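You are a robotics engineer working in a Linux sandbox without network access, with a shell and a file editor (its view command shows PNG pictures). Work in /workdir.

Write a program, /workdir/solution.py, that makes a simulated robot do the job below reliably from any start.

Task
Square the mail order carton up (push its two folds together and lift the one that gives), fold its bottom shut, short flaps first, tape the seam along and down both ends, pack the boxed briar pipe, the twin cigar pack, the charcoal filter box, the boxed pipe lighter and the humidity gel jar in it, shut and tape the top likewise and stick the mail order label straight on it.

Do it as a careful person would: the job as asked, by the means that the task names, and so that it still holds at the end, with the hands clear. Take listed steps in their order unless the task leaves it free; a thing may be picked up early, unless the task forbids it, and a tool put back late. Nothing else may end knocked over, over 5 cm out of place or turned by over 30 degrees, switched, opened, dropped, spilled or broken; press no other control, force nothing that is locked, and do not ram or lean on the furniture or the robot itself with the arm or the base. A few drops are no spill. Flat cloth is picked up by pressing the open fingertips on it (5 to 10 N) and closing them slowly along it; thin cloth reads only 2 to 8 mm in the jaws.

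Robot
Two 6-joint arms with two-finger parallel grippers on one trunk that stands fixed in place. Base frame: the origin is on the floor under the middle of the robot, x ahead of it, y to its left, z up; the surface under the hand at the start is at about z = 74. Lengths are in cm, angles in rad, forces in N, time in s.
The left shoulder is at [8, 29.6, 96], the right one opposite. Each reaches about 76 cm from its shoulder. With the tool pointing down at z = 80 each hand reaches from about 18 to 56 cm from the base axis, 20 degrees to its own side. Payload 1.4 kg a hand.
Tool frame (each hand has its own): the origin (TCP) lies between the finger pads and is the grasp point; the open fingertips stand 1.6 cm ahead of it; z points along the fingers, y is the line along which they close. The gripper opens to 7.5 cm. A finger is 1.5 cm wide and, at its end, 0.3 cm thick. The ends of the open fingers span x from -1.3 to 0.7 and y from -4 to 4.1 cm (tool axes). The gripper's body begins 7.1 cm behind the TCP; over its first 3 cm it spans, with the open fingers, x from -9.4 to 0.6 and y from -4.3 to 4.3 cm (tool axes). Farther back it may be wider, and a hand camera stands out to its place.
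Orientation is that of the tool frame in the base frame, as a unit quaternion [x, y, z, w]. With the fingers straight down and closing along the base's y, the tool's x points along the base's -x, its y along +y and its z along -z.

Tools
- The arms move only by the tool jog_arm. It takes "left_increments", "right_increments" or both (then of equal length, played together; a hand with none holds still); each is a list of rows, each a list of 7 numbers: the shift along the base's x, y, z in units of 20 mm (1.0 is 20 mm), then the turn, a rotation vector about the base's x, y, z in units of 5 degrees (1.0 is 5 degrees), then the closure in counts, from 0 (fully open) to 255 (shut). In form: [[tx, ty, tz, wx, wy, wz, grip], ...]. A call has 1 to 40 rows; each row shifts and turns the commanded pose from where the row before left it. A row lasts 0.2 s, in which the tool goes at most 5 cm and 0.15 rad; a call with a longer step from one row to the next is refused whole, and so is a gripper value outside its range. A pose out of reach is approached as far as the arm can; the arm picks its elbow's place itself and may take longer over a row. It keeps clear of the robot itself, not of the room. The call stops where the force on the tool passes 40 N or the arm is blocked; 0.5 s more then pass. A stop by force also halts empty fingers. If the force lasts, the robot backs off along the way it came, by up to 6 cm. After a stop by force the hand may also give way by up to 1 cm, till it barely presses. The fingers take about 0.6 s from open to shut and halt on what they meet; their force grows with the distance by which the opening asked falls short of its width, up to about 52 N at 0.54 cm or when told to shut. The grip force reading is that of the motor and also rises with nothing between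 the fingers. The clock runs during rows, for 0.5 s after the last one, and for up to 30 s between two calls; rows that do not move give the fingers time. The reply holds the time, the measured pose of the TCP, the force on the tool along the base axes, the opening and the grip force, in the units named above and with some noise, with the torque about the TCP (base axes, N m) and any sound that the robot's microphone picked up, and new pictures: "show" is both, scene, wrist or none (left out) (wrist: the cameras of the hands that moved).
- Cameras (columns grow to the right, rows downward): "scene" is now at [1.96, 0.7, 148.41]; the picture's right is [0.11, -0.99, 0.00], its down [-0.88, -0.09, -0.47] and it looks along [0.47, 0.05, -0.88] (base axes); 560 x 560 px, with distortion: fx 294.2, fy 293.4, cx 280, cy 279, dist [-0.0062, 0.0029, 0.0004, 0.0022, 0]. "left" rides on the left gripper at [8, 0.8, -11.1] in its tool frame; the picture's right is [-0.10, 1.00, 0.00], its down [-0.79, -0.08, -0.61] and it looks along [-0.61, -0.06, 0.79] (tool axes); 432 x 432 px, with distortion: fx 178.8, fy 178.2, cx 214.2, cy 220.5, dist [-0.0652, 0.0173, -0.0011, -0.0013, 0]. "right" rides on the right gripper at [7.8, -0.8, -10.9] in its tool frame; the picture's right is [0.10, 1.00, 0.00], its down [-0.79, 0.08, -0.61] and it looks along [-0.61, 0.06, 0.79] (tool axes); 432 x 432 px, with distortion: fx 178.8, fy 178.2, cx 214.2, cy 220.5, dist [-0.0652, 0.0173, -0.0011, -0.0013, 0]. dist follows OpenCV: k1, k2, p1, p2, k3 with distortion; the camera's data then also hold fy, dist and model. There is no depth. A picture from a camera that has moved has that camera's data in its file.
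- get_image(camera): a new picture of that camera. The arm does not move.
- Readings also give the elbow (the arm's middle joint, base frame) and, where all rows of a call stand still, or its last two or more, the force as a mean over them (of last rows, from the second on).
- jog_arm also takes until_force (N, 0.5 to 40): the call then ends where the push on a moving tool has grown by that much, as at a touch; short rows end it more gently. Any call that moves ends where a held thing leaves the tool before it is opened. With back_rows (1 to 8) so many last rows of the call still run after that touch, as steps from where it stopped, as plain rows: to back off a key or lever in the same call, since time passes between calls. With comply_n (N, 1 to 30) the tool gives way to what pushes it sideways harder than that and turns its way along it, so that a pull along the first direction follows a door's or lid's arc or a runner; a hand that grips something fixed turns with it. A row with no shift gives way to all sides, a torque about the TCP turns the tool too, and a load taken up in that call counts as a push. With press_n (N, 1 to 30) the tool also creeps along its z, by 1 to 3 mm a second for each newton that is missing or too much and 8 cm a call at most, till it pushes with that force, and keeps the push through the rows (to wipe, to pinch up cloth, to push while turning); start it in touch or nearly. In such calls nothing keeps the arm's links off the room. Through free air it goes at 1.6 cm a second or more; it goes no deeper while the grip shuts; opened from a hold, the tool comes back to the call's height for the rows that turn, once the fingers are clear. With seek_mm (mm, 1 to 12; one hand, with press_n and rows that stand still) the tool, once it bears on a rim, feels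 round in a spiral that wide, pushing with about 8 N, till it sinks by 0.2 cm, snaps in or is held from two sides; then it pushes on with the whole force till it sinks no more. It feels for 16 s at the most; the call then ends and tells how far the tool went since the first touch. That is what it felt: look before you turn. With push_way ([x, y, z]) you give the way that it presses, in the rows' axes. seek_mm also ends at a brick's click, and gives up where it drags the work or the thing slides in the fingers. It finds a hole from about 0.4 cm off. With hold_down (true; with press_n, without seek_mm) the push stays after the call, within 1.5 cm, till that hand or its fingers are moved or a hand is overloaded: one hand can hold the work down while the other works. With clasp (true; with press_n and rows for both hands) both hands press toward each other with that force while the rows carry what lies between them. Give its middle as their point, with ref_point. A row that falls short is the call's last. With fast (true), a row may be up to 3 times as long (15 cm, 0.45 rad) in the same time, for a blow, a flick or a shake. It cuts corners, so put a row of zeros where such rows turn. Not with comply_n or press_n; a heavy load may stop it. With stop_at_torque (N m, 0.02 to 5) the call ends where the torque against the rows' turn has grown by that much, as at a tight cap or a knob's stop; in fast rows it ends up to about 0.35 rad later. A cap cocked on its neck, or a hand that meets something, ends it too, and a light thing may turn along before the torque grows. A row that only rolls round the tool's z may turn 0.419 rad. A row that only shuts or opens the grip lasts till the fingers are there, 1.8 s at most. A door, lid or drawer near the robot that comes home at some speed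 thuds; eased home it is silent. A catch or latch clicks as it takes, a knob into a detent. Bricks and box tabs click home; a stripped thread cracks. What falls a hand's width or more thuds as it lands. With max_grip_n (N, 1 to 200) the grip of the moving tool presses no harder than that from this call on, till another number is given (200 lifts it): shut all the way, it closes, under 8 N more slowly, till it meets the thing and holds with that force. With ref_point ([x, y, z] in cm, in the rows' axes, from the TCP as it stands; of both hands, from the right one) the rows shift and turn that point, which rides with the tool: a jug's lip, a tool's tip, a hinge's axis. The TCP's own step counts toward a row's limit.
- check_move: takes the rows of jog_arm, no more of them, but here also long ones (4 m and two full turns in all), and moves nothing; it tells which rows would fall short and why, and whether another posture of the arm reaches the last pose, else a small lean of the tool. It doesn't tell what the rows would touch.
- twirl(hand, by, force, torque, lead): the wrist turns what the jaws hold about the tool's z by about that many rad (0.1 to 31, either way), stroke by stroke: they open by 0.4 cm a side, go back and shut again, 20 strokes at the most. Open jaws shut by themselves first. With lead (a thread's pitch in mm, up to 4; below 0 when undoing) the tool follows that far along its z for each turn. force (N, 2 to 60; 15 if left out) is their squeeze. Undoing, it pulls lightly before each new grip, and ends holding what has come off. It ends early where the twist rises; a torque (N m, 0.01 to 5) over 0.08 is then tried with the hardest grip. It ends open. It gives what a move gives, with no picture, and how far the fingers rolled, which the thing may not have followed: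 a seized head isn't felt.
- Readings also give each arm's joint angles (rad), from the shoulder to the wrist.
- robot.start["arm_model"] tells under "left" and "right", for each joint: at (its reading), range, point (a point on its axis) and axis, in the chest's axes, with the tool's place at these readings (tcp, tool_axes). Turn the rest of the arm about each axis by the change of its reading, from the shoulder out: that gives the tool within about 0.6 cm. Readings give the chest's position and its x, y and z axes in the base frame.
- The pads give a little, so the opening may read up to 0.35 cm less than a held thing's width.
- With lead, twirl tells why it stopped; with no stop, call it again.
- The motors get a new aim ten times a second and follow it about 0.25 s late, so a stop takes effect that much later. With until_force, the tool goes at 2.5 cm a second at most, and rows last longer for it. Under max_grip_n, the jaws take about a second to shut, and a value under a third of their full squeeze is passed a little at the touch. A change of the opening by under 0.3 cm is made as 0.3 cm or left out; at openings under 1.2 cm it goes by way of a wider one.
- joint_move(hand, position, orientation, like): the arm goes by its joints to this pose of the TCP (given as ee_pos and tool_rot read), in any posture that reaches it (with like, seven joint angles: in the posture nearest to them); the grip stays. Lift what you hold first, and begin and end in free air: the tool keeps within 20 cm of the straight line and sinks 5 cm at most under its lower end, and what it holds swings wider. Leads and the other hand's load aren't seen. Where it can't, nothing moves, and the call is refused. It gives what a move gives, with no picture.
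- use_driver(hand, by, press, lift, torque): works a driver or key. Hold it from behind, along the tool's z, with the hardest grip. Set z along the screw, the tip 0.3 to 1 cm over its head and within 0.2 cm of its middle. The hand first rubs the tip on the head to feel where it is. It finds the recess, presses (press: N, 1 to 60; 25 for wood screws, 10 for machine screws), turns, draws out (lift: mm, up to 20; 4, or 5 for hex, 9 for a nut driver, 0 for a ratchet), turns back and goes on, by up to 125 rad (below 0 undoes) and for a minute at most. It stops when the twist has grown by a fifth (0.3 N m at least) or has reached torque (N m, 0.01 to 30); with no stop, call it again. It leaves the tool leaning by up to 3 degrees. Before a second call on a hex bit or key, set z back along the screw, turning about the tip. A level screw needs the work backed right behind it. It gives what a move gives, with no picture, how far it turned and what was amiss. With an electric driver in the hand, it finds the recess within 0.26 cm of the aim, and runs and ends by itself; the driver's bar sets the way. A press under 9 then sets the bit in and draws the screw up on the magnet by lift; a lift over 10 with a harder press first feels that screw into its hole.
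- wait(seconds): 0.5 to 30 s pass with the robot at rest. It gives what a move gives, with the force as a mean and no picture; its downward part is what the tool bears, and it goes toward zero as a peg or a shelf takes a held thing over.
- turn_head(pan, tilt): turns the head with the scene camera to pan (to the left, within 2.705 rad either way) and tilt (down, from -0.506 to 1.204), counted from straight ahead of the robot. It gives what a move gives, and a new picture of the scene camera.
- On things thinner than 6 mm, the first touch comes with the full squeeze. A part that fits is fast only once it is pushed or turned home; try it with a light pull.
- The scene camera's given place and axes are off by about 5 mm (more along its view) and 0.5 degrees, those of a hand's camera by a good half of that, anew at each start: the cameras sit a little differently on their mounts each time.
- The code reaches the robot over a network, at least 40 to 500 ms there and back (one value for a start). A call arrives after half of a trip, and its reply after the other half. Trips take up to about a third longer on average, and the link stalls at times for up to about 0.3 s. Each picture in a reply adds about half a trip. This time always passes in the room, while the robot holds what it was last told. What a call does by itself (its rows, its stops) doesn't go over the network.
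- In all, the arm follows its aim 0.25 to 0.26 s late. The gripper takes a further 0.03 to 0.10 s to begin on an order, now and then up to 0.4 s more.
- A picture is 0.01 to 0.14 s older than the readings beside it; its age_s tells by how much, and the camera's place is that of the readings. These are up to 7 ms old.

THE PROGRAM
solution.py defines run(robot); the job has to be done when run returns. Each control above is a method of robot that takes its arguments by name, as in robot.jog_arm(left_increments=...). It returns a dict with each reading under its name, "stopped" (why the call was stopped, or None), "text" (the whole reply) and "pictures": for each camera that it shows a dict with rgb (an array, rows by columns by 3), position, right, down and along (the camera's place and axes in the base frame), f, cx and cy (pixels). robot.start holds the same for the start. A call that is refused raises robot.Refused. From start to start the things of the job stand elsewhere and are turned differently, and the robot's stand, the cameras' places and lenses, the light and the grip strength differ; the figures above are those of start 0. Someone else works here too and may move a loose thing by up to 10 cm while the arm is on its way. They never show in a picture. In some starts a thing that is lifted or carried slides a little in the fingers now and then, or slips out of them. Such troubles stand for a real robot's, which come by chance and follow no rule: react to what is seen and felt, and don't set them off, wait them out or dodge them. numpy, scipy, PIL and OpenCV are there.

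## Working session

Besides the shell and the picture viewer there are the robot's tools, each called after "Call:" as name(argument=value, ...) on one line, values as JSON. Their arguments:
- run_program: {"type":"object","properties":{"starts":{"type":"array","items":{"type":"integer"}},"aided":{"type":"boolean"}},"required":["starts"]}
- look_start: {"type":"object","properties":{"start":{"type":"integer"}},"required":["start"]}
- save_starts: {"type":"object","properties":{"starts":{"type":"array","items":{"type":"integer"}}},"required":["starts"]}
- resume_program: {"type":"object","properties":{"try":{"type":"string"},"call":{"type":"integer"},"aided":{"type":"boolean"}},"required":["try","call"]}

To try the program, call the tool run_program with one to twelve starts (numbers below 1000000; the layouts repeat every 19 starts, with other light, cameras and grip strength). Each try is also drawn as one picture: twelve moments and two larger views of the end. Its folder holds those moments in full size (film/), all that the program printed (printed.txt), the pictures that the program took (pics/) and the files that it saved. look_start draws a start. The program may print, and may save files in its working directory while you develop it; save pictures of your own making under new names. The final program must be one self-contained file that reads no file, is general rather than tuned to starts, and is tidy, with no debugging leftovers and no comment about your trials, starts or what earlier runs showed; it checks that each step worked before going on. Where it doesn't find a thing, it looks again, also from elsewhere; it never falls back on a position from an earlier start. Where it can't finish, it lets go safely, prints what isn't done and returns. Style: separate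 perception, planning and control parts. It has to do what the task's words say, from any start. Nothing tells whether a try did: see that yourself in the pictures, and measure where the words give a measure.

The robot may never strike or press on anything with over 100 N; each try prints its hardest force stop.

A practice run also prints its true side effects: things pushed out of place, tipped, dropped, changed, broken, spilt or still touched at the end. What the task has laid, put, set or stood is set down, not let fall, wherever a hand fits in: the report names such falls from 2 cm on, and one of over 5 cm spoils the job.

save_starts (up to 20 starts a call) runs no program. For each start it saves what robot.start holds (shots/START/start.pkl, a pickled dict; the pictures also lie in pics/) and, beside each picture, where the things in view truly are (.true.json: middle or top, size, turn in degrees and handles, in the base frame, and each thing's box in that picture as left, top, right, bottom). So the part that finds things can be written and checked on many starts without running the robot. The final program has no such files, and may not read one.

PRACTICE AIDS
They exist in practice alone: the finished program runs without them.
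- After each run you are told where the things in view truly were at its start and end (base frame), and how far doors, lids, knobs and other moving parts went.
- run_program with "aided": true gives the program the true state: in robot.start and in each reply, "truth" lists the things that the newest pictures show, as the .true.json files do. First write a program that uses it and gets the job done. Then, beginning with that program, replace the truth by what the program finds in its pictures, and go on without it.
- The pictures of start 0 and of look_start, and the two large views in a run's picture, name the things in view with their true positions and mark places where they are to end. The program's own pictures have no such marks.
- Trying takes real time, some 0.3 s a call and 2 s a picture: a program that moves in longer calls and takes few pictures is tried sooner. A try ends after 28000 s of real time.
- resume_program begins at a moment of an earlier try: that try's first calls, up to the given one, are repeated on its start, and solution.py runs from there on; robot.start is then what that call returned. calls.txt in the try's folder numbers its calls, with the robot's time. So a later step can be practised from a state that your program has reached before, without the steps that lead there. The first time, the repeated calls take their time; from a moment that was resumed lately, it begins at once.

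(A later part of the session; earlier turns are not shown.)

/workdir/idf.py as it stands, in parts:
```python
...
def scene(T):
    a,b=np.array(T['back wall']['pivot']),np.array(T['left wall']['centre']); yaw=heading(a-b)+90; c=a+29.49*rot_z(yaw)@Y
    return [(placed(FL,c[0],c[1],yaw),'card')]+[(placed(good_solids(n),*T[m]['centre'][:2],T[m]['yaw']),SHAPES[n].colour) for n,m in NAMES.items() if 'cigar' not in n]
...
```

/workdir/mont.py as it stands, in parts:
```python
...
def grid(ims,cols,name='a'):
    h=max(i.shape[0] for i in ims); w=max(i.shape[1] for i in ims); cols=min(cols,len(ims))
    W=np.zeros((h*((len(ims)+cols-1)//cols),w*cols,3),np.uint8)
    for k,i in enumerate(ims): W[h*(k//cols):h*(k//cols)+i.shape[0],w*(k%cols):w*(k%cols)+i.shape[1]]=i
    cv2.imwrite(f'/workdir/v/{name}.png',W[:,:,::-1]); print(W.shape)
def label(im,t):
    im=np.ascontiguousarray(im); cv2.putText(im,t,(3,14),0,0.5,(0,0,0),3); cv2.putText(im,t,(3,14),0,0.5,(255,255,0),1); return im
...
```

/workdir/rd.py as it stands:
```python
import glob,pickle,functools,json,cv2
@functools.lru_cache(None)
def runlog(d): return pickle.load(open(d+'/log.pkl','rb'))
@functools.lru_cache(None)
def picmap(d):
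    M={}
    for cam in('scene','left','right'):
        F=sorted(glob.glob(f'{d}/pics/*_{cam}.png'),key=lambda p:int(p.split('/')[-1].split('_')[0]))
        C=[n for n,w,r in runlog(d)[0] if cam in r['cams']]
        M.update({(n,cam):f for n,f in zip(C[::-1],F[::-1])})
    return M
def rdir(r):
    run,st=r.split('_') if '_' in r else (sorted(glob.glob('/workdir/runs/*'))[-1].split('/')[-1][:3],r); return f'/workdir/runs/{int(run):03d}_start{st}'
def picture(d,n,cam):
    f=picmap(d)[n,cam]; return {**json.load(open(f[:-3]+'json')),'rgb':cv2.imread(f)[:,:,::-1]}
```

Call:
run_program(starts=[300,301,302,303,304,305,306,307,308,309,310,311])

```text
start 300: the program ran to its end; ended at 1109 s after 476 calls; force stops 0; side effects: none; picture: runs/108_start300/film.png
truly, at the start (base frame, cm): mail order carton middle [44.0, -17.1, 74.2], turned -97.0 degrees; boxed briar pipe middle [65.8, 3.0, 75.9], turned 126.0 degrees; mail order carton inside top [39.6, -16.6, 82.8], turned -97.0 degrees; twin cigar pack middle [42.6, 4.9, 75.3], turned 126.0 degrees; charcoal filter box middle [47.6, 18.2, 75.7], turned -102.0 degrees; boxed pipe lighter middle [51.9, 27.2, 75.4], turned 63.0 degrees; humidity gel jar middle [62.7, 22.4, 75.9], turned 127.0 degrees; mail order label middle [68.0, -50.2, 81.5], turned -114.0 degrees; mail order carton back bottom flap middle [32.6, -32.8, 75.2], turned to 0.0 degrees (shut 90.0, open 0.0); mail order carton back wall middle [41.9, -34.0, 75.2], turned to 178.0 degrees (shut 90.0, open 0.0); red tape gun middle [44.3, -67.5, 76.9], turned -3.0 degrees; mail order carton back top flap middle [51.2, -35.2, 75.2], turned to 0.0 degrees (shut 90.0, open 0.0); mail order carton front bottom flap middle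 [34.7, -16.0, 74.2], turned to 0.0 degrees (shut 90.0, open 0.0)
truly, at the end (base frame, cm): mail order carton middle [52.1, 1.1, 79.2], turned -83.0 degrees; boxed briar pipe middle [40.2, -4.4, 76.6], turned 97.0 degrees; twin cigar pack middle [46.8, -3.8, 76.0], turned 96.0 degrees; charcoal filter box middle [46.9, -4.1, 79.1], turned -85.0 degrees; boxed pipe lighter middle [41.3, -8.0, 79.9], turned -84.0 degrees; humidity gel jar middle [48.4, 9.1, 77.2], turned 12.0 degrees; mail order label middle [68.0, -50.2, 81.5], turned -114.0 degrees; mail order carton left top flap middle [41.8, 12.6, 88.2], turned to -1.1 degrees (shut 90.0, open 0.0); mail order carton left wall middle [41.8, 12.5, 79.2], turned to 89.0 degrees (shut 90.0, open 0.0); mail order carton back top flap middle [34.8, -1.4, 88.6], turned to -1.4 degrees (shut 90.0, open 0.0)
truly, parts that move: mail order carton back bottom flap turns from 90 (shut) to 0 (open) degrees: 0 at the start, -5.2 to 90.3 on the way, 90.1 at the end; mail order carton back wall turns from 90 (shut) to 0 (open) degrees: 178 at the start, 70.1 to 178 on the way, 91 at the end; mail order carton back top flap turns from 90 (shut) to 0 (open) degrees: 0 at the start, -2 to 4.5 on the way, -1.4 at the end; mail order carton front bottom flap turns from 90 (shut) to 0 (open) degrees: 0 at the start, -7.3 to 90.3 on the way, 90.1 at the end; mail order carton left wall turns from 90 (shut) to 0 (open) degrees: 2 at the start, 2 to 109.9 on the way, 89 at the end; mail order carton left bottom flap turns from 90 (shut) to 0 (open) degrees: 0 at the start, 0 to 136.7 on the way, 89.8 at the end; mail order carton front top flap turns from 90 (shut) to 0 (open) degrees: 0 at the start, -2.6 to 4.8 on the way, -0.3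 at the end; mail order carton left top flap turns from 90 (shut) to 0 (open) degrees: 0 at the start, -1.2 to 0.7 on the way, -1.1 at the end
Trouble: a flap did not fold.
Trouble: a flap did not fold.
Trouble: the gel jar is not seen in the carton.
Stopped: the left hand cannot get at the carton. Not done: pack the gel jar; fold the top shut; tape the top; stick the label on; put the tape gun back.

start 301: the program ran to its end; ended at 1205 s after 493 calls; force stops 0; side effects: none; picture: runs/108_start301/film.png
truly, at the start (base frame, cm): mail order carton middle [40.3, -13.1, 74.2], turned -102.0 degrees; boxed briar pipe middle [65.8, 5.6, 75.9], turned 116.0 degrees; mail order carton inside top [36.0, -12.1, 82.8], turned -102.0 degrees; twin cigar pack middle [48.3, 4.9, 75.3], turned 176.0 degrees; charcoal filter box middle [61.5, -6.4, 75.7], turned -61.0 degrees; boxed pipe lighter middle [54.2, 21.8, 75.4], turned 12.0 degrees; humidity gel jar middle [30.5, 13.1, 75.9], turned -5.0 degrees; mail order label middle [49.1, -52.4, 81.5], turned -102.0 degrees; mail order carton back wall middle [36.7, -29.6, 75.2], turned to 178.0 degrees (shut 90.0, open 0.0); mail order carton back bottom flap middle [27.5, -27.6, 75.2], turned to 0.0 degrees (shut 90.0, open 0.0); mail order carton back top flap middle [45.8, -31.7, 75.2], turned to 0.0 degrees (shut 90.0, open 0.0); mail order carton left wall middle [41.2, -9.1, 74.9], turned to 2.0 degrees (shut 90.0, open 0.0); mail order carton front bottom flap middle [31.2, -11.0, 74.2], turned to 0.0 degrees (shut 90.0, open 0.0); mail order carton front top flap middle [49.5, -15.1, 74.2], turned to 0.0 degrees (shut 90.0, open 0.0); mail order carton left bottom flap middle [32.4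, -7.2, 74.9], turned to 0.0 degrees (shut 90.0, open 0.0); mail order carton left top flap middle [50.0, -11.1, 74.9], turned to 0.0 degrees (shut 90.0, open 0.0)
truly, at the end (base frame, cm): mail order carton middle [50.5, -6.7, 79.2], turned -36.0 degrees; boxed briar pipe middle [46.3, -18.5, 76.6], turned 144.0 degrees; mail order carton inside top [45.3, -13.7, 74.8], turned -36.0 degrees; twin cigar pack middle [50.0, -13.6, 76.0], turned 143.0 degrees; charcoal filter box middle [50.3, -13.5, 79.0], turned -37.0 degrees; boxed pipe lighter middle [49.3, -20.5, 80.0], turned -36.0 degrees; humidity gel jar middle [44.4, -16.8, 80.3], turned 98.0 degrees; mail order label middle [47.2, -10.5, 84.6], turned -126.0 degrees; red tape gun middle [31.9, -63.1, 76.9], turned 0.0 degrees; label feeder middle [51.6, -52.9, 77.7], turned -102.0 degrees
truly, parts that move: mail order carton back wall turns from 90 (shut) to 0 (open) degrees: 178 at the start, 69.5 to 178 on the way, 91.6 at the end; mail order carton back bottom flap turns from 90 (shut) to 0 (open) degrees: 0 at the start, -6.3 to 90 on the way, 90 at the end; mail order carton back top flap turns from 90 (shut) to 0 (open) degrees: 0 at the start, -3.5 to 90.3 on the way, 90.1 at the end; mail order carton left wall turns from 90 (shut) to 0 (open) degrees: 2 at the start, 2 to 110.5 on the way, 88.4 at the end; mail order carton front bottom flap turns from 90 (shut) to 0 (open) degrees: 0 at the start, -3.9 to 90.3 on the way, 90 at the end; mail order carton front top flap turns from 90 (shut) to 0 (open) degrees: 0 at the start, -3 to 90.1 on the way, 90.1 at the end; mail order carton left bottom flap turns from 90 (shut) to 0 (open) degrees: 0 at the start, 0 to 136.7 on the way, 89.7 at the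 end; mail order carton left top flap turns from 90 (shut) to 0 (open) degrees: 0 at the start, -1.3 to 117.5 on the way, 89.9 at the end
The carton is packed, taped and labelled.

start 302: the program ran to its end; ended at 1402 s after 609 calls; force stops 0; side effects: none; picture: runs/108_start302/film.png
truly, at the start (base frame, cm): boxed briar pipe middle [43.2, -30.4, 75.9], turned -130.0 degrees; mail order carton inside top [21.7, -16.9, 82.8], turned -122.0 degrees; twin cigar pack middle [50.5, -4.4, 75.3], turned -139.0 degrees; charcoal filter box middle [42.5, 3.3, 75.7], turned 90.0 degrees; boxed pipe lighter middle [31.0, 13.5, 75.4], turned -137.0 degrees; humidity gel jar middle [41.9, 16.0, 75.9], turned 11.0 degrees; mail order label middle [20.4, -59.2, 81.5], turned -122.0 degrees; mail order carton front top flap middle [33.4, -24.2, 74.2], turned to 0.0 degrees (shut 90.0, open 0.0); mail order carton left top flap middle [35.2, -20.6, 74.9], turned to 0.0 degrees (shut 90.0, open 0.0); mail order carton back top flap middle [24.3, -38.6, 75.2], turned to 0.0 degrees (shut 90.0, open 0.0); carton leaflet middle [57.0, -42.1, 87.3], turned -122.0 degrees; mail order carton left wall middle [27.6, -15.8, 74.9], turned to 2.0 degrees (shut 90.0, open 0.0); mail order carton back wall middle [16.4, -33.6, 75.2], turned to 178.0 degrees (shut 90.0, open 0.0); mail order carton front bottom flap middle [17.5, -14.2, 74.2], turned to 0.0 degrees (shut 90.0, open 0.0); mail order carton left bottom flap middle [20.0, -11.0, 74.9], turned to 0.0 degrees (shut 90.0, open 0.0); mail order carton back bottom flap middle [8.5, -28.6, 75.2], turned to 0.0 degrees (shut 90.0, open 0.0)
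truly, at the end (base frame, cm): mail order carton middle [42.6, -2.5, 79.2], turned 2.0 degrees; boxed briar pipe middle [47.0, -14.4, 76.6], turned -179.0 degrees; mail order carton inside top [42.8, -11.2, 74.8], turned 2.0 degrees; twin cigar pack middle [46.6, -8.1, 76.0], turned -179.0 degrees; charcoal filter box middle [46.9, -7.8, 79.1], turned -180.0 degrees; boxed pipe lighter middle [51.3, -13.9, 79.9], turned -179.0 degrees; humidity gel jar middle [44.2, -14.0, 80.4], turned -151.0 degrees; mail order label middle [42.4, -9.2, 84.5], turned -90.0 degrees; label feeder middle [22.6, -60.6, 77.7], turned -122.0 degrees; red tape gun middle [0.0, -63.2, 76.9], turned -24.0 degrees; carton leaflet middle [57.0, -42.1, 87.3], turned -122.0 degrees
truly, parts that move: mail order carton front top flap turns from 90 (shut) to 0 (open) degrees: 0 at the start, -3.6 to 90.3 on the way, 90.2 at the end; mail order carton left top flap turns from 90 (shut) to 0 (open) degrees: 0 at the start, -1.3 to 121.1 on the way, 89.9 at the end; mail order carton back top flap turns from 90 (shut) to 0 (open) degrees: 0 at the start, -3.9 to 90.3 on the way, 90.2 at the end; mail order carton left wall turns from 90 (shut) to 0 (open) degrees: 2 at the start, 2 to 114.8 on the way, 88.5 at the end; mail order carton back wall turns from 90 (shut) to 0 (open) degrees: 178 at the start, 65.2 to 178 on the way, 91.5 at the end; mail order carton front bottom flap turns from 90 (shut) to 0 (open) degrees: 0 at the start, -4.4 to 90.3 on the way, 90 at the end; mail order carton left bottom flap turns from 90 (shut) to 0 (open) degrees: 0 at the start, 0 to 132.4 on the way, 89.7 at the end; mail order carton back bottom flap turns from 90 (shut) to 0 (open) degrees: 0 at the start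, -6.7 to 90.1 on the way, 90 at the end
The carton is packed, taped and labelled.

start 303: the program ran to its end; ended at 1167 s after 481 calls; force stops 0; side effects: none; picture: runs/108_start303/film.png
truly, at the start (base frame, cm): mail order carton middle [38.4, -10.3, 74.2], turned -80.0 degrees; boxed briar pipe middle [45.8, 10.4, 75.9], turned -172.0 degrees; mail order carton inside top [34.0, -11.1, 82.8], turned -80.0 degrees; twin cigar pack middle [52.7, 26.2, 75.3], turned -56.0 degrees; charcoal filter box middle [63.5, 8.4, 75.7], turned -64.0 degrees; boxed pipe lighter middle [29.7, 24.9, 75.4], turned -89.0 degrees; humidity gel jar middle [30.0, 9.6, 75.9], turned 98.0 degrees; mail order label middle [62.6, -40.3, 81.5], turned -115.0 degrees; mail order carton back bottom flap middle [32.1, -28.7, 75.2], turned to 0.0 degrees (shut 90.0, open 0.0); mail order carton back wall middle [41.4, -27.0, 75.2], turned to 178.0 degrees (shut 90.0, open 0.0); mail order carton front bottom flap middle [29.2, -11.9, 74.2], turned to 0.0 degrees (shut 90.0, open 0.0); mail order carton left bottom flap middle [28.9, -7.9, 74.9], turned to 0.0 degrees (shut 90.0, open 0.0); mail order carton left wall middle [37.7, -6.4, 74.9], turned to 2.0 degrees (shut 90.0, open 0.0); mail order carton back top flap middle [50.6, -25.4, 75.2], turned to 0.0 degrees (shut 90.0, open 0.0); mail order carton front top flap middle [47.7, -8.7, 74.2], turned to 0.0 degrees (shut 90.0, open 0.0); mail order carton left top flap middle [46.6, -4.8, 74.9], turned to 0.0 degrees (shut 90.0, open 0.0)
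truly, at the end (base frame, cm): mail order carton middle [51.2, -0.9, 79.2], turned -27.0 degrees; boxed briar pipe middle [49.3, -13.8, 76.6], turned 153.0 degrees; mail order carton inside top [47.3, -8.6, 74.8], turned -27.0 degrees; twin cigar pack middle [51.7, -7.8, 76.0], turned -28.0 degrees; charcoal filter box middle [51.9, -7.9, 79.0], turned -30.0 degrees; boxed pipe lighter middle [53.1, -15.3, 79.9], turned -28.0 degrees; humidity gel jar middle [47.1, -12.3, 80.4], turned -81.0 degrees; mail order label middle [48.2, -5.4, 84.5], turned -118.0 degrees
truly, parts that move: mail order carton back bottom flap turns from 90 (shut) to 0 (open) degrees: 0 at the start, -6.1 to 90 on the way, 90 at the end; mail order carton back wall turns from 90 (shut) to 0 (open) degrees: 178 at the start, 68.7 to 178 on the way, 91.6 at the end; mail order carton front bottom flap turns from 90 (shut) to 0 (open) degrees: 0 at the start, -5.1 to 90.3 on the way, 90 at the end; mail order carton left bottom flap turns from 90 (shut) to 0 (open) degrees: 0 at the start, 0 to 132.7 on the way, 89.7 at the end; mail order carton left wall turns from 90 (shut) to 0 (open) degrees: 2 at the start, 2 to 111.3 on the way, 88.4 at the end; mail order carton back top flap turns from 90 (shut) to 0 (open) degrees: 0 at the start, -4.4 to 90.3 on the way, 90.2 at the end; mail order carton front top flap turns from 90 (shut) to 0 (open) degrees: 0 at the start, -3.4 to 90.2 on the way, 90.2 at the end; mail order carton left top flap turns from 90 (shut) to 0 (open) degrees: 0 at the start, -1.2 to 113.1 on the way, 89.9 at the end
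The carton is packed, taped and labelled.

start 304: the program ran to its end; ended at 1188 s after 514 calls; force stops 0; side effects: none; picture: runs/108_start304/film.png
truly, at the start (base frame, cm): mail order carton middle [42.8, -0.1, 74.2], turned -88.0 degrees; boxed briar pipe middle [44.4, 19.7, 75.9], turned -165.0 degrees; mail order carton inside top [38.4, -0.3, 82.8], turned -88.0 degrees; twin cigar pack middle [31.8, 36.4, 75.3], turned -160.0 degrees; charcoal filter box middle [23.6, 16.2, 75.7], turned -39.0 degrees; boxed pipe lighter middle [40.1, 27.8, 75.4], turned -156.0 degrees; humidity gel jar middle [32.1, 24.3, 75.9], turned -75.0 degrees; mail order label middle [65.2, -36.1, 81.5], turned -83.0 degrees; mail order carton front bottom flap middle [33.4, -0.4, 74.2], turned to 0.0 degrees (shut 90.0, open 0.0); mail order carton left bottom flap middle [33.7, 3.6, 74.9], turned to 0.0 degrees (shut 90.0, open 0.0); mail order carton back bottom flap middle [33.9, -17.4, 75.2], turned to 0.0 degrees (shut 90.0, open 0.0); mail order carton left wall middle [42.7, 3.9, 74.9], turned to 2.0 degrees (shut 90.0, open 0.0); mail order carton back wall middle [43.3, -17.1, 75.2], turned to 178.0 degrees (shut 90.0, open 0.0); mail order carton front top flap middle [52.2, 0.1, 74.2], turned to 0.0 degrees (shut 90.0, open 0.0); mail order carton left top flap middle [51.7, 4.1, 74.9], turned to 0.0 degrees (shut 90.0, open 0.0); mail order carton back top flap middle [52.7, -16.9, 75.2], turned to 0.0 degrees (shut 90.0, open 0.0)
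truly, at the end (base frame, cm): mail order carton middle [49.7, -6.9, 79.2], turned -40.0 degrees; boxed briar pipe middle [44.8, -18.9, 76.6], turned 139.0 degrees; mail order carton inside top [44.1, -13.5, 74.8], turned -40.0 degrees; twin cigar pack middle [49.1, -14.2, 76.0], turned 139.0 degrees; charcoal filter box middle [49.4, -14.6, 79.1], turned -42.0 degrees; boxed pipe lighter middle [47.6, -21.2, 80.1], turned -43.0 degrees; humidity gel jar middle [42.6, -16.6, 80.3], turned 27.0 degrees; mail order label middle [46.1, -10.9, 84.6], turned -130.0 degrees; red tape gun middle [44.0, -56.5, 76.9], turned 4.0 degrees
truly, parts that move: mail order carton front bottom flap turns from 90 (shut) to 0 (open) degrees: 0 at the start, -4.7 to 90.3 on the way, 90 at the end; mail order carton left bottom flap turns from 90 (shut) to 0 (open) degrees: 0 at the start, 0 to 133.3 on the way, 89.7 at the end; mail order carton back bottom flap turns from 90 (shut) to 0 (open) degrees: 0 at the start, -5.8 to 90 on the way, 90 at the end; mail order carton left wall turns from 90 (shut) to 0 (open) degrees: 2 at the start, 2 to 111 on the way, 88.6 at the end; mail order carton back wall turns from 90 (shut) to 0 (open) degrees: 178 at the start, 69 to 178 on the way, 91.4 at the end; mail order carton front top flap turns from 90 (shut) to 0 (open) degrees: 0 at the start, -3.6 to 90.2 on the way, 90.2 at the end; mail order carton left top flap turns from 90 (shut) to 0 (open) degrees: 0 at the start, -1.4 to 121.8 on the way, 89.9 at the end; mail order carton back top flap turns from 90 (shut) to 0 (open) degrees: 0 at the start, -4.6 to 90.3 on the way, 90.1 at the end
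The carton is packed, taped and labelled.

start 305: the program ran to its end; ended at 1119 s after 480 calls; force stops 0; side effects: none; picture: runs/108_start305/film.png
truly, at the start (base frame, cm): mail order carton middle [35.7, -12.4, 74.2], turned -98.0 degrees; boxed briar pipe middle [61.5, 14.1, 75.9], turned -130.0 degrees; mail order carton inside top [31.3, -11.8, 82.8], turned -98.0 degrees; twin cigar pack middle [44.8, 16.9, 75.3], turned 67.0 degrees; charcoal filter box middle [33.7, 3.7, 75.7], turned -7.0 degrees; boxed pipe lighter middle [34.4, 25.0, 75.4], turned -48.0 degrees; humidity gel jar middle [25.3, 9.3, 75.9], turned -55.0 degrees; mail order label middle [47.4, -50.9, 81.5], turned -98.0 degrees; mail order carton back wall middle [33.3, -29.2, 75.2], turned to 178.0 degrees (shut 90.0, open 0.0); mail order carton back bottom flap middle [24.0, -27.9, 75.2], turned to 0.0 degrees (shut 90.0, open 0.0); mail order carton back top flap middle [42.6, -30.6, 75.2], turned to 0.0 degrees (shut 90.0, open 0.0); mail order carton left wall middle [36.3, -8.4, 74.9], turned to 2.0 degrees (shut 90.0, open 0.0); mail order carton front bottom flap middle [26.4, -11.1, 74.2], turned to 0.0 degrees (shut 90.0, open 0.0); mail order carton front top flap middle [45.0, -13.7, 74.2], turned to 0.0 degrees (shut 90.0, open 0.0); mail order carton left bottom flap middle [27.4, -7.2, 74.9], turned to 0.0 degrees (shut 90.0, open 0.0); mail order carton left top flap middle [45.2, -9.7, 74.9], turned to 0.0 degrees (shut 90.0, open 0.0)
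truly, at the end (base frame, cm): mail order carton middle [50.0, -8.6, 79.2], turned -44.0 degrees; boxed briar pipe middle [44.8, -19.8, 76.6], turned 136.0 degrees; mail order carton inside top [43.9, -14.9, 74.8], turned -44.0 degrees; twin cigar pack middle [48.7, -15.1, 76.0], turned -45.0 degrees; charcoal filter box middle [48.9, -15.5, 79.0], turned -44.0 degrees; boxed pipe lighter middle [47.6, -22.7, 79.9], turned -45.0 degrees; humidity gel jar middle [43.0, -18.1, 80.4], turned -117.0 degrees; mail order label middle [46.2, -12.3, 84.6], turned -136.0 degrees; red tape gun middle [30.4, -62.4, 76.9], turned 6.0 degrees; label feeder middle [49.9, -51.3, 77.7], turned -98.0 degrees
truly, parts that move: mail order carton back wall turns from 90 (shut) to 0 (open) degrees: 178 at the start, 69.4 to 178 on the way, 91.6 at the end; mail order carton back bottom flap turns from 90 (shut) to 0 (open) degrees: 0 at the start, -5.7 to 90 on the way, 90 at the end; mail order carton back top flap turns from 90 (shut) to 0 (open) degrees: 0 at the start, -4.1 to 90.3 on the way, 90.2 at the end; mail order carton left wall turns from 90 (shut) to 0 (open) degrees: 2 at the start, 2 to 110.6 on the way, 88.4 at the end; mail order carton front bottom flap turns from 90 (shut) to 0 (open) degrees: 0 at the start, -4.4 to 90.3 on the way, 90 at the end; mail order carton front top flap turns from 90 (shut) to 0 (open) degrees: 0 at the start, -4.4 to 90.2 on the way, 90.2 at the end; mail order carton left bottom flap turns from 90 (shut) to 0 (open) degrees: 0 at the start, 0 to 139.7 on the way, 89.7 at the end; mail order carton left top flap turns from 90 (shut) to 0 (open) degrees: 0 at the start, -1.3 to 121.5 on the way, 89.9 at the end
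The carton is packed, taped and labelled.

start 306: the program ran to its end; ended at 1287 s after 520 calls; force stops 0; side effects: none; picture: runs/108_start306/film.png
truly, at the start (base frame, cm): mail order carton middle [47.9, -8.3, 74.2], turned -83.0 degrees; boxed briar pipe middle [69.9, 3.8, 75.9], turned -16.0 degrees; mail order carton inside top [43.5, -8.9, 82.8], turned -83.0 degrees; twin cigar pack middle [54.0, 27.5, 75.3], turned -89.0 degrees; charcoal filter box middle [52.2, 12.1, 75.7], turned -156.0 degrees; boxed pipe lighter middle [38.0, 33.1, 75.4], turned -171.0 degrees; humidity gel jar middle [42.4, 9.7, 75.9], turned 122.0 degrees; mail order label middle [70.1, -32.8, 81.5], turned -85.0 degrees; mail order carton right bottom flap middle [41.7, -30.3, 74.5], turned to -0.0 degrees (shut 90.0, open 0.0); mail order carton back bottom flap middle [40.8, -26.4, 75.2], turned to 0.0 degrees (shut 90.0, open 0.0); red tape gun middle [56.3, -48.2, 76.9], turned 15.0 degrees; mail order carton back wall middle [50.1, -25.1, 75.2], turned to 178.0 degrees (shut 90.0, open 0.0)
truly, at the end (base frame, cm): mail order carton middle [53.6, -2.5, 79.2], turned -31.0 degrees; boxed briar pipe middle [50.4, -14.7, 76.6], turned -30.0 degrees; twin cigar pack middle [53.3, -9.4, 76.0], turned 148.0 degrees; charcoal filter box middle [53.8, -9.4, 79.0], turned 147.0 degrees; boxed pipe lighter middle [53.6, -16.7, 80.0], turned 149.0 degrees; humidity gel jar middle [48.1, -13.5, 80.3], turned 137.0 degrees; mail order label middle [50.7, -6.5, 84.5], turned -122.0 degrees
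truly, parts that move: mail order carton right bottom flap turns from 90 (shut) to 0 (open) degrees: -0 at the start, -0.4 to 133.4 on the way, 89.7 at the end; mail order carton back bottom flap turns from 90 (shut) to 0 (open) degrees: 0 at the start, -6.4 to 90.2 on the way, 90 at the end; mail order carton back wall turns from 90 (shut) to 0 (open) degrees: 178 at the start, 69.1 to 178 on the way, 91.4 at the end; mail order carton front bottom flap turns from 90 (shut) to 0 (open) degrees: 0 at the start, -3.8 to 90.3 on the way, 90 at the end; mail order carton back top flap turns from 90 (shut) to 0 (open) degrees: 0 at the start, -5.5 to 90.3 on the way, 90.2 at the end; mail order carton left bottom flap turns from 90 (shut) to 0 (open) degrees: 0 at the start, 0 to 137.1 on the way, 89.7 at the end; mail order carton left wall turns from 90 (shut) to 0 (open) degrees: 2 at the start, 2 to 110.9 on the way, 88.6 at the end; mail order carton front top flap turns from 90 (shut) to 0 (open) degrees: 0 at the start, -5.9 to 90.3 on the way, 90.2 at the end
The carton is packed, taped and labelled.

start 307: the program ran to its end; ended at 1049 s after 466 calls; force stops 0; side effects: none; picture: runs/108_start307/film.png
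truly, at the start (base frame, cm): boxed briar pipe middle [60.2, 18.3, 75.9], turned -73.0 degrees; mail order carton inside top [31.5, -3.1, 82.8], turned -74.0 degrees; twin cigar pack middle [45.4, 31.7, 75.3], turned -93.0 degrees; charcoal filter box middle [27.0, 17.0, 75.7], turned -42.0 degrees; boxed pipe lighter middle [34.5, 32.0, 75.4], turned -76.0 degrees; humidity gel jar middle [25.4, 28.4, 75.9], turned 32.0 degrees; mail order carton front bottom flap middle [26.8, -4.5, 74.2], turned to 0.0 degrees (shut 90.0, open 0.0); mail order carton back bottom flap middle [31.6, -20.8, 75.2], turned to 0.0 degrees (shut 90.0, open 0.0); mail order carton back wall middle [40.6, -18.2, 75.2], turned to 178.0 degrees (shut 90.0, open 0.0); mail order carton left bottom flap middle [26.0, -0.6, 74.9], turned to 0.0 degrees (shut 90.0, open 0.0); mail order carton left wall middle [34.7, 2.0, 74.9], turned to 2.0 degrees (shut 90.0, open 0.0); mail order carton front top flap middle [44.8, 0.8, 74.2], turned to 0.0 degrees (shut 90.0, open 0.0); mail order carton back top flap middle [49.6, -15.5, 75.2], turned to 0.0 degrees (shut 90.0, open 0.0); mail order carton left top flap middle [43.3, 4.5, 74.9], turned to 0.0 degrees (shut 90.0, open 0.0); red tape gun middle [48.6, -38.0, 76.9], turned 15.0 degrees
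truly, at the end (base frame, cm): mail order carton middle [48.1, -0.6, 79.2], turned -23.0 degrees; boxed briar pipe middle [46.7, -13.0, 76.6], turned -22.0 degrees; twin cigar pack middle [49.3, -7.1, 76.0], turned 156.0 degrees; charcoal filter box middle [49.9, -7.3, 79.1], turned -25.0 degrees; boxed pipe lighter middle [51.4, -15.0, 79.9], turned -25.0 degrees; humidity gel jar middle [44.5, -11.9, 80.4], turned 146.0 degrees; mail order label middle [45.9, -5.1, 84.6], turned -112.0 degrees
truly, parts that move: mail order carton front bottom flap turns from 90 (shut) to 0 (open) degrees: 0 at the start, -4.2 to 90.3 on the way, 90 at the end; mail order carton back bottom flap turns from 90 (shut) to 0 (open) degrees: 0 at the start, -5.5 to 90.3 on the way, 90 at the end; mail order carton back wall turns from 90 (shut) to 0 (open) degrees: 178 at the start, 69 to 178 on the way, 91.2 at the end; mail order carton left bottom flap turns from 90 (shut) to 0 (open) degrees: 0 at the start, -0.1 to 137.6 on the way, 89.7 at the end; mail order carton left wall turns from 90 (shut) to 0 (open) degrees: 2 at the start, 2 to 111 on the way, 88.8 at the end; mail order carton front top flap turns from 90 (shut) to 0 (open) degrees: 0 at the start, -4.7 to 90.3 on the way, 90.2 at the end; mail order carton back top flap turns from 90 (shut) to 0 (open) degrees: 0 at the start, -4.5 to 90.3 on the way, 90.2 at the end; mail order carton left top flap turns from 90 (shut) to 0 (open) degrees: 0 at the start, -1.3 to 118.8 on the way, 90 at the end
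The carton is packed, taped and labelled.

start 308: the program ran to its end; ended at 1287 s after 544 calls; force stops 0; side effects: none; picture: runs/108_start308/film.png
truly, at the start (base frame, cm): mail order carton middle [36.9, -7.0, 74.2], turned -103.0 degrees; boxed briar pipe middle [62.3, 22.0, 75.9], turned -152.0 degrees; mail order carton inside top [32.6, -6.0, 82.8], turned -103.0 degrees; twin cigar pack middle [48.9, 15.9, 75.3], turned -107.0 degrees; charcoal filter box middle [63.4, 7.5, 75.7], turned -89.0 degrees; boxed pipe lighter middle [50.0, 30.6, 75.4], turned 0.0 degrees; humidity gel jar middle [39.5, 21.5, 75.9], turned 48.0 degrees; mail order label middle [45.2, -46.4, 81.5], turned -103.0 degrees; mail order carton front bottom flap middle [27.8, -4.9, 74.2], turned to 0.0 degrees (shut 90.0, open 0.0); mail order carton left bottom flap middle [29.1, -1.1, 74.9], turned to 0.0 degrees (shut 90.0, open 0.0); mail order carton left wall middle [37.8, -3.1, 74.9], turned to 2.0 degrees (shut 90.0, open 0.0); mail order carton back wall middle [33.1, -23.5, 75.2], turned to 178.0 degrees (shut 90.0, open 0.0); mail order carton back bottom flap middle [23.9, -21.4, 75.2], turned to 0.0 degrees (shut 90.0, open 0.0); mail order carton front top flap middle [46.1, -9.1, 74.2], turned to 0.0 degrees (shut 90.0, open 0.0); mail order carton left top flap middle [46.6, -5.1, 74.9], turned to 0.0 degrees (shut 90.0, open 0.0); mail order carton back top flap middle [42.2, -25.7, 75.2], turned to 0.0 degrees (shut 90.0, open 0.0)
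truly, at the end (base frame, cm): mail order carton middle [48.0, -4.7, 79.2], turned -42.0 degrees; boxed briar pipe middle [42.9, -15.8, 76.6], turned 138.0 degrees; mail order carton inside top [42.3, -11.1, 74.8], turned -42.0 degrees; twin cigar pack middle [47.1, -11.2, 76.0], turned 137.0 degrees; charcoal filter box middle [47.4, -11.6, 79.0], turned -43.0 degrees; boxed pipe lighter middle [45.8, -18.3, 80.0], turned -43.0 degrees; humidity gel jar middle [40.9, -13.7, 80.3], turned 134.0 degrees; mail order label middle [45.0, -8.5, 84.6], turned -131.0 degrees; red tape gun middle [27.3, -56.3, 76.9], turned -3.0 degrees; label feeder middle [47.8, -47.0, 77.7], turned -103.0 degrees
truly, parts that move: mail order carton front bottom flap turns from 90 (shut) to 0 (open) degrees: 0 at the start, -4.3 to 90.3 on the way, 90 at the end; mail order carton left bottom flap turns from 90 (shut) to 0 (open) degrees: 0 at the start, 0 to 136.3 on the way, 89.7 at the end; mail order carton left wall turns from 90 (shut) to 0 (open) degrees: 2 at the start, 2 to 110.3 on the way, 88.4 at the end; mail order carton back wall turns from 90 (shut) to 0 (open) degrees: 178 at the start, 69.7 to 178 on the way, 91.6 at the end; mail order carton back bottom flap turns from 90 (shut) to 0 (open) degrees: 0 at the start, -5.5 to 90.3 on the way, 90 at the end; mail order carton front top flap turns from 90 (shut) to 0 (open) degrees: 0 at the start, -3.9 to 90.3 on the way, 90.3 at the end; mail order carton left top flap turns from 90 (shut) to 0 (open) degrees: 0 at the start, -1.3 to 117.1 on the way, 90 at the end; mail order carton back top flap turns from 90 (shut) to 0 (open) degrees: 0 at the start, -3.9 to 90.3 on the way, 90.2 at the end
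Trouble: the tape does not stick.
Trouble: stopped in row 7 (right hand): the held thing left the tool; the commanded pose is now the measured one.
The carton is packed, taped and labelled.

start 309: the program ran to its end; ended at 1227 s after 531 calls; force stops 1, the hardest at 40 N; side effects: none; picture: runs/108_start309/film.png
truly, at the start (base frame, cm): mail order carton middle [45.3, -7.8, 74.2], turned -57.0 degrees; boxed briar pipe middle [66.0, 13.5, 75.9], turned 26.0 degrees; mail order carton inside top [41.6, -10.2, 82.8], turned -57.0 degrees; twin cigar pack middle [51.7, 20.7, 75.3], turned -76.0 degrees; charcoal filter box middle [44.1, 13.9, 75.7], turned -75.0 degrees; boxed pipe lighter middle [60.3, 28.6, 75.4], turned -11.0 degrees; humidity gel jar middle [33.8, 15.0, 75.9], turned 126.0 degrees; mail order label middle [74.2, -41.8, 81.5], turned -95.0 degrees; mail order carton left bottom flap middle [35.6, -9.4, 74.9], turned to 0.0 degrees (shut 90.0, open 0.0); mail order carton front bottom flap middle [37.5, -12.9, 74.2], turned to 0.0 degrees (shut 90.0, open 0.0); mail order carton left wall middle [43.1, -4.4, 74.9], turned to 2.0 degrees (shut 90.0, open 0.0); mail order carton back bottom flap middle [46.8, -27.1, 75.2], turned to 0.0 degrees (shut 90.0, open 0.0); mail order carton left top flap middle [50.6, 0.5, 74.9], turned to 0.0 degrees (shut 90.0, open 0.0); mail order carton front top flap middle [53.2, -2.6, 74.2], turned to 0.0 degrees (shut 90.0, open 0.0); mail order carton back wall middle [54.7, -22.0, 75.2], turned to 178.0 degrees (shut 90.0, open 0.0); mail order carton back top flap middle [62.5, -16.8, 75.2], turned to 0.0 degrees (shut 90.0, open 0.0)
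truly, at the end (base frame, cm): mail order carton middle [50.0, 0.3, 79.2], turned -27.0 degrees; boxed briar pipe middle [48.0, -11.8, 76.6], turned -27.0 degrees; mail order carton inside top [46.1, -7.4, 74.8], turned -27.0 degrees; twin cigar pack middle [51.0, -6.2, 76.0], turned -27.0 degrees; charcoal filter box middle [50.9, -6.5, 79.0], turned -27.0 degrees; boxed pipe lighter middle [51.6, -13.7, 79.9], turned -28.0 degrees; humidity gel jar middle [46.4, -11.1, 80.4], turned -147.0 degrees; mail order label middle [47.1, -4.0, 84.5], turned -117.0 degrees
truly, parts that move: mail order carton left bottom flap turns from 90 (shut) to 0 (open) degrees: 0 at the start, 0 to 135.8 on the way, 89.7 at the end; mail order carton front bottom flap turns from 90 (shut) to 0 (open) degrees: 0 at the start, -4.1 to 90.3 on the way, 90 at the end; mail order carton left wall turns from 90 (shut) to 0 (open) degrees: 2 at the start, 2 to 110.4 on the way, 89 at the end; mail order carton back bottom flap turns from 90 (shut) to 0 (open) degrees: 0 at the start, -5.9 to 90.3 on the way, 90 at the end; mail order carton left top flap turns from 90 (shut) to 0 (open) degrees: 0 at the start, -1.3 to 112.4 on the way, 89.9 at the end; mail order carton front top flap turns from 90 (shut) to 0 (open) degrees: 0 at the start, -3.7 to 90.3 on the way, 90.2 at the end; mail order carton back wall turns from 90 (shut) to 0 (open) degrees: 178 at the start, 69.6 to 178 on the way, 91 at the end; mail order carton back top flap turns from 90 (shut) to 0 (open) degrees: 0 at the start, -4.8 to 90.3 on the way, 90.2 at the end
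Trouble: stopped in row 2 (right hand): the force on the tool passed its limit at 40 N (the readings are from after the stop); the commanded pose is now the measured one.
The carton is packed, taped and labelled.

start 310: the program ran to its end; ended at 1359 s after 533 calls; force stops 0; side effects: none; picture: runs/108_start310/film.png
truly, at the start (base frame, cm): mail order carton middle [47.5, -6.1, 74.2], turned -66.0 degrees; boxed briar pipe middle [71.6, 19.8, 75.9], turned 85.0 degrees; mail order carton inside top [43.4, -7.9, 82.8], turned -66.0 degrees; twin cigar pack middle [68.7, -0.6, 75.3], turned 82.0 degrees; charcoal filter box middle [52.1, 18.3, 75.7], turned -137.0 degrees; boxed pipe lighter middle [41.7, 35.7, 75.4], turned 104.0 degrees; humidity gel jar middle [51.3, 30.2, 75.9], turned -9.0 degrees; mail order label middle [66.1, -38.1, 81.5], turned -120.0 degrees; mail order carton left bottom flap middle [37.6, -6.0, 74.9], turned to 0.0 degrees (shut 90.0, open 0.0); mail order carton front bottom flap middle [38.9, -9.8, 74.2], turned to 0.0 degrees (shut 90.0, open 0.0); mail order carton left wall middle [45.9, -2.4, 74.9], turned to 2.0 degrees (shut 90.0, open 0.0); mail order carton back bottom flap middle [45.7, -25.4, 75.2], turned to 0.0 degrees (shut 90.0, open 0.0); mail order carton back wall middle [54.3, -21.6, 75.2], turned to 178.0 degrees (shut 90.0, open 0.0); mail order carton left top flap middle [54.1, 1.2, 74.9], turned to 0.0 degrees (shut 90.0, open 0.0); mail order carton front top flap middle [56.1, -2.3, 74.2], turned to 0.0 degrees (shut 90.0, open 0.0); mail order carton back top flap middle [62.9, -17.9, 75.2], turned to 0.0 degrees (shut 90.0, open 0.0)
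truly, at the end (base frame, cm): mail order carton middle [51.3, 0.1, 79.2], turned -26.0 degrees; boxed briar pipe middle [49.3, -12.3, 76.6], turned 154.0 degrees; mail order carton inside top [47.5, -7.7, 74.8], turned -26.0 degrees; twin cigar pack middle [52.1, -6.8, 76.0], turned 154.0 degrees; charcoal filter box middle [52.4, -6.7, 79.1], turned 153.0 degrees; boxed pipe lighter middle [53.3, -14.1, 79.9], turned 154.0 degrees; humidity gel jar middle [47.3, -11.0, 80.4], turned 38.0 degrees; mail order label middle [48.7, -5.3, 84.6], turned -118.0 degrees
truly, parts that move: mail order carton left bottom flap turns from 90 (shut) to 0 (open) degrees: 0 at the start, 0 to 132.7 on the way, 89.7 at the end; mail order carton front bottom flap turns from 90 (shut) to 0 (open) degrees: 0 at the start, -3.6 to 90.3 on the way, 90 at the end; mail order carton left wall turns from 90 (shut) to 0 (open) degrees: 2 at the start, 2 to 110.2 on the way, 89.3 at the end; mail order carton back bottom flap turns from 90 (shut) to 0 (open) degrees: 0 at the start, -5.5 to 90 on the way, 90 at the end; mail order carton back wall turns from 90 (shut) to 0 (open) degrees: 178 at the start, 69.9 to 178 on the way, 90.7 at the end; mail order carton left top flap turns from 90 (shut) to 0 (open) degrees: 0 at the start, -1.3 to 118.7 on the way, 89.9 at the end; mail order carton front top flap turns from 90 (shut) to 0 (open) degrees: 0 at the start, -3.6 to 90.1 on the way, 90.1 at the end; mail order carton back top flap turns from 90 (shut) to 0 (open) degrees: 0 at the start, -3.3 to 90.3 on the way, 90.2 at the end
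The carton is packed, taped and labelled.

start 311: the program ran to its end; ended at 1350 s after 555 calls; force stops 0; side effects: none; picture: runs/108_start311/film.png
truly, at the start (base frame, cm): mail order carton middle [43.3, -2.9, 74.2], turned -72.0 degrees; boxed briar pipe middle [60.4, 32.0, 75.9], turned 88.0 degrees; mail order carton inside top [39.0, -4.2, 82.8], turned -72.0 degrees; twin cigar pack middle [49.2, 29.6, 75.3], turned -72.0 degrees; charcoal filter box middle [37.8, 15.9, 75.7], turned -33.0 degrees; boxed pipe lighter middle [60.4, 17.6, 75.4], turned 57.0 degrees; humidity gel jar middle [37.4, 25.6, 75.9], turned 74.0 degrees; mail order label middle [68.3, -33.8, 81.5], turned -103.0 degrees; red tape gun middle [51.3, -52.1, 76.9], turned 12.0 degrees; mail order carton back bottom flap middle [39.5, -21.9, 75.2], turned to 0.0 degrees (shut 90.0, open 0.0); mail order carton back wall middle [48.4, -19.1, 75.2], turned to 178.0 degrees (shut 90.0, open 0.0)
truly, at the end (base frame, cm): mail order carton middle [50.8, 0.1, 79.2], turned -28.0 degrees; boxed briar pipe middle [48.4, -12.1, 76.6], turned -27.0 degrees; twin cigar pack middle [51.1, -6.7, 76.0], turned 152.0 degrees; charcoal filter box middle [51.6, -6.8, 79.0], turned -29.0 degrees; boxed pipe lighter middle [51.5, -13.8, 80.0], turned -29.0 degrees; humidity gel jar middle [45.7, -10.6, 80.3], turned 157.0 degrees; mail order label middle [48.2, -4.7, 84.6], turned -119.0 degrees
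truly, parts that move: mail order carton back bottom flap turns from 90 (shut) to 0 (open) degrees: 0 at the start, -4.7 to 90.3 on the way, 90 at the end; mail order carton back wall turns from 90 (shut) to 0 (open) degrees: 178 at the start, 69.5 to 178 on the way, 91.4 at the end; mail order carton back top flap turns from 90 (shut) to 0 (open) degrees: 0 at the start, -4.4 to 90.3 on the way, 90.2 at the end; mail order carton front bottom flap turns from 90 (shut) to 0 (open) degrees: 0 at the start, -4.5 to 90.3 on the way, 90 at the end; mail order carton left top flap turns from 90 (shut) to 0 (open) degrees: 0 at the start, -1.3 to 121.8 on the way, 89.9 at the end; mail order carton left wall turns from 90 (shut) to 0 (open) degrees: 2 at the start, 2 to 110.5 on the way, 88.6 at the end; mail order carton left bottom flap turns from 90 (shut) to 0 (open) degrees: 0 at the start, 0 to 138.7 on the way, 89.7 at the end; mail order carton front top flap turns from 90 (shut) to 0 (open) degrees: 0 at the start, -4.5 to 90.2 on the way, 90.2 at the end
Trouble: stopped in row 8 (right hand): the held thing left the tool; the commanded pose is now the measured one.
The carton is packed, taped and labelled.
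```

```bash
cd /workdir && ls runs/108_start301/ runs/108_start301/film; ls runs/108_start301/pics | tail -5; ls runs/108_start300/pics | grep png | tail -22 | tr '\n' ' '; cat m.py; tail -5 runs/108_start300/calls.txt | cut -c1-250
```

```text
runs/108_start301/:
calls.txt
film
film.png
pics
printed.txt
solution.py

runs/108_start301/film:
00_0s.png
01_211s.png
02_438s.png
03_684s.png
04_789s.png
05_874s.png
06_937s.png
07_1027s.png
08_1144s.png
09_1155s.png
10_1175s.png
11_1205s.png
519_scene.png
520_scene.json
520_scene.png
521_scene.json
521_scene.png
449_scene.png 451_scene.png 452_left.png 458_scene.png 465_scene.png 466_left.png 468_scene.png 470_scene.png 471_left.png 477_scene.png 485_scene.png 486_left.png 492_scene.png 493_scene.png 494_scene.png 496_scene.png 497_scene.png 499_scene.png 500_scene.png 502_scene.png 504_scene.png 505_left.png #!/usr/bin/env python3
"""m.py crop scale cols  RUN_START:call[l|r],call.. ...   (crop 'x0,y0,x1,y1' or -)"""
import sys,glob,cv2,numpy as np
from mont import grid,label
from rd import *
crop=sys.argv[1]; sc=float(sys.argv[2]); ims=[]
last=sorted(glob.glob('/workdir/runs/*'))[-1].split('/')[-1][:3]
for a in sys.argv[4:]:
    r,cs=a.split(':'); run,st=r.split('_') if '_' in r else (last,r); d=f'/workdir/runs/{int(run):03d}_start{st}'
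    for c in cs.split(','):
        cam={'l':'left','r':'right'}.get(c[-1],'scene'); c=c.rstrip('lr')
        for n in (range(int(c.split('-')[0]),int(c.split('-')[1])+1) if '-' in c else [int(c)]):
            if (n,cam) not in picmap(d): continue
            im=cv2.imread(picmap(d)[n,cam])
            if crop!='-':
                x0,y0,x1,y1=map(int,crop.split(',')); im=im[y0:y1,x0:x1] if cam=='scene' else cv2.resize(im,(y1-y0,)*2,interpolation=cv2.INTER_AREA) if sc<1.5 else cv2.resize(im,(int((y1-y0)*sc),)*2,interpolation=cv2.INTER_AREA)
            if cam=='scene' or crop=='-' or sc<1.5: im=cv2.resize(im,None,fx=sc,fy=sc,interpolation=cv2.INTER_CUBIC if sc>1 else cv2.INTER_AREA)
            ims.append(label(im[:,:,::-1],f'{st}:{n}{cam[0]}'))
grid(ims,int(sys.argv[3]))
472 1096.6 s get_image
473 1102.4 s jog_arm
474 1102.6 s get_image
475 1102.9 s get_image
476 1108.6 s jog_arm
```

```bash
cd /workdir && cat rd.py mont.py; sed -n '425,476p' runs/108_start300/calls.txt | cut -c1-150 | tr '\n' ';'; cat > mp.py <<'EOF'
"""mp.py crop scale cols RUN_START:picnum,... (self-contained runs; negative = from the end, scene only)"""
import sys,glob,cv2
from mont import grid,label
crop=sys.argv[1]; sc=float(sys.argv[2]); ims=[]
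for a in sys.argv[4:]:
    r,cs=a.split(':'); run,st=r.split('_'); d=f'/workdir/runs/{run}_start{st}/pics'
    for c in cs.split(','):
        f=sorted(glob.glob(d+'/*scene.png'))[int(c)] if int(c)<0 else glob.glob(f'{d}/{int(c):03d}_*.png')[0]
        im=cv2.imread(f); x0,y0,x1,y1=(0,0,560,560) if crop=='-' else map(int,crop.split(','))
        size=(int((x1-x0)*sc),int((y1-y0)*sc))
        im=cv2.resize(im[y0:y1,x0:x1] if 'scene' in f else im,size,interpolation=cv2.INTER_CUBIC if sc>1 else cv2.INTER_AREA)
        ims.append(label(im[:,:,::-1],f'{st}:{f.split("/")[-1][:5]}'))
grid(ims,int(sys.argv[3]))
EOF
python3 mp.py 60,80,400,420 1.2 4 108_300:477,485,486,492,493,494,496,497,499,500,502,505
```

```text
import glob,pickle,functools,json,cv2
@functools.lru_cache(None)
def runlog(d): return pickle.load(open(d+'/log.pkl','rb'))
@functools.lru_cache(None)
def picmap(d):
    M={}
    for cam in('scene','left','right'):
        F=sorted(glob.glob(f'{d}/pics/*_{cam}.png'),key=lambda p:int(p.split('/')[-1].split('_')[0]))
        C=[n for n,w,r in runlog(d)[0] if cam in r['cams']]
        M.update({(n,cam):f for n,f in zip(C[::-1],F[::-1])})
    return M
def rdir(r):
    run,st=r.split('_') if '_' in r else (sorted(glob.glob('/workdir/runs/*'))[-1].split('/')[-1][:3],r); return f'/workdir/runs/{int(run):03d}_start{st}'
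def picture(d,n,cam):
    f=picmap(d)[n,cam]; return {**json.load(open(f[:-3]+'json')),'rgb':cv2.imread(f)[:,:,::-1]}
#!/usr/bin/env python3
"""mont.py RUN [cam] [cols] [scale] [crop x0,y0,x1,y1|-] [sel a:b|i,j,k] -> v/a.png"""
import sys,glob,pickle,cv2,numpy as np
def rundir(r):
    if r=='last': return sorted(glob.glob('/workdir/runs/*'),key=lambda p:(int(p.split('/')[-1].split('_')[0])))[-1]
    return glob.glob(f'/workdir/runs/{int(r):03d}_*')[0]
def pics(r,cam=None):
    L=pickle.load(open(rundir(r)+'/log.pkl','rb')); out=[]
    for i,d in enumerate(L):
        for c,p in (d.get('pictures') or {}).items():
            if cam in(None,'all') or c==cam or (cam=='wrist' and c!='scene'): out.append((i,c,d,p))
    return out
def grid(ims,cols,name='a'):
    h=max(i.shape[0] for i in ims); w=max(i.shape[1] for i in ims); cols=min(cols,len(ims))
    W=np.zeros((h*((len(ims)+cols-1)//cols),w*cols,3),np.uint8)
    for k,i in enumerate(ims): W[h*(k//cols):h*(k//cols)+i.shape[0],w*(k%cols):w*(k%cols)+i.shape[1]]=i
    cv2.imwrite(f'/workdir/v/{name}.png',W[:,:,::-1]); print(W.shape)
def label(im,t):
    im=np.ascontiguousarray(im); cv2.putText(im,t,(3,14),0,0.5,(0,0,0),3); cv2.putText(im,t,(3,14),0,0.5,(255,255,0),1); return im
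if __name__=='__main__':
    a=sys.argv[1:]+[None]*7
    P=pics(a[0],a[1]); cols=int(a[2] or 4); sc=float(a[3] or 1)
    if a[5] and a[5]!='-':
        P=eval(f'P[{a[5]}]') if ':' in a[5] else [P[int(k)] for k in a[5].split(',')]
    ims=[]
    for i,c,d,p in P:
        im=p['rgb']
        if a[4] and a[4]!='-' and (c=='scene' or a[1]!='all'):
            x0,y0,x1,y1=map(int,a[4].split(',')); im=im[y0:y1,x0:x1]
        im=cv2.resize(im,None,fx=sc,fy=sc,interpolation=cv2.INTER_CUBIC if sc>1 else cv2.INTER_AREA)
        ims.append(label(im,f"{i} {c[0]} {d['tag']}"))
    grid(ims,cols,a[6] or 'a')
425 1004.9 s jog_arm;426 1006.4 s jog_arm;427 1013.0 s jog_arm;428 1013.2 s get_image;429 1016.7 s jog_arm;430 1017.6 s jog_arm;431 1018.7 s jog_arm;432 1020.0 s jog_arm;433 1021.9 s jog_arm;434 1025.3 s jog_arm;435 1025.5 s get_image;436 1025.8 s get_image;437 1030.4 s jog_arm;438 1030.6 s get_image;439 1037.3 s jog_arm;440 1037.5 s get_image;441 1037.8 s get_image;442 1039.7 s jog_arm;443 1040.6 s jog_arm;444 1043.7 s jog_arm;445 1045.3 s jog_arm;446 1051.2 s jog_arm;447 1051.4 s get_image;448 1054.9 s jog_arm;449 1055.9 s jog_arm;450 1057.1 s jog_arm;451 1058.4 s jog_arm;452 1060.0 s jog_arm;453 1061.5 s jog_arm;454 1064.8 s jog_arm;455 1065.0 s get_image;456 1065.4 s get_image;457 1067.0 s jog_arm;458 1068.9 s jog_arm;459 1070.7 s jog_arm;460 1075.4 s jog_arm;461 1076.3 s joint_move;462 1076.5 s get_image;463 1076.9 s get_image;464 1078.7 s turn_head;465 1083.8 s jog_arm;466 1083.9 s get_image;467 1086.1 s turn_head;468 1091.2 s jog_arm;469 1091.4 s get_image;470 1093.0 s turn_head;471 1096.4 s jog_arm;472 1096.6 s get_image;473 1102.4 s jog_arm;474 1102.6 s get_image;475 1102.9 s get_image;476 1108.6 s jog_arm;(1224, 1632, 3)
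```

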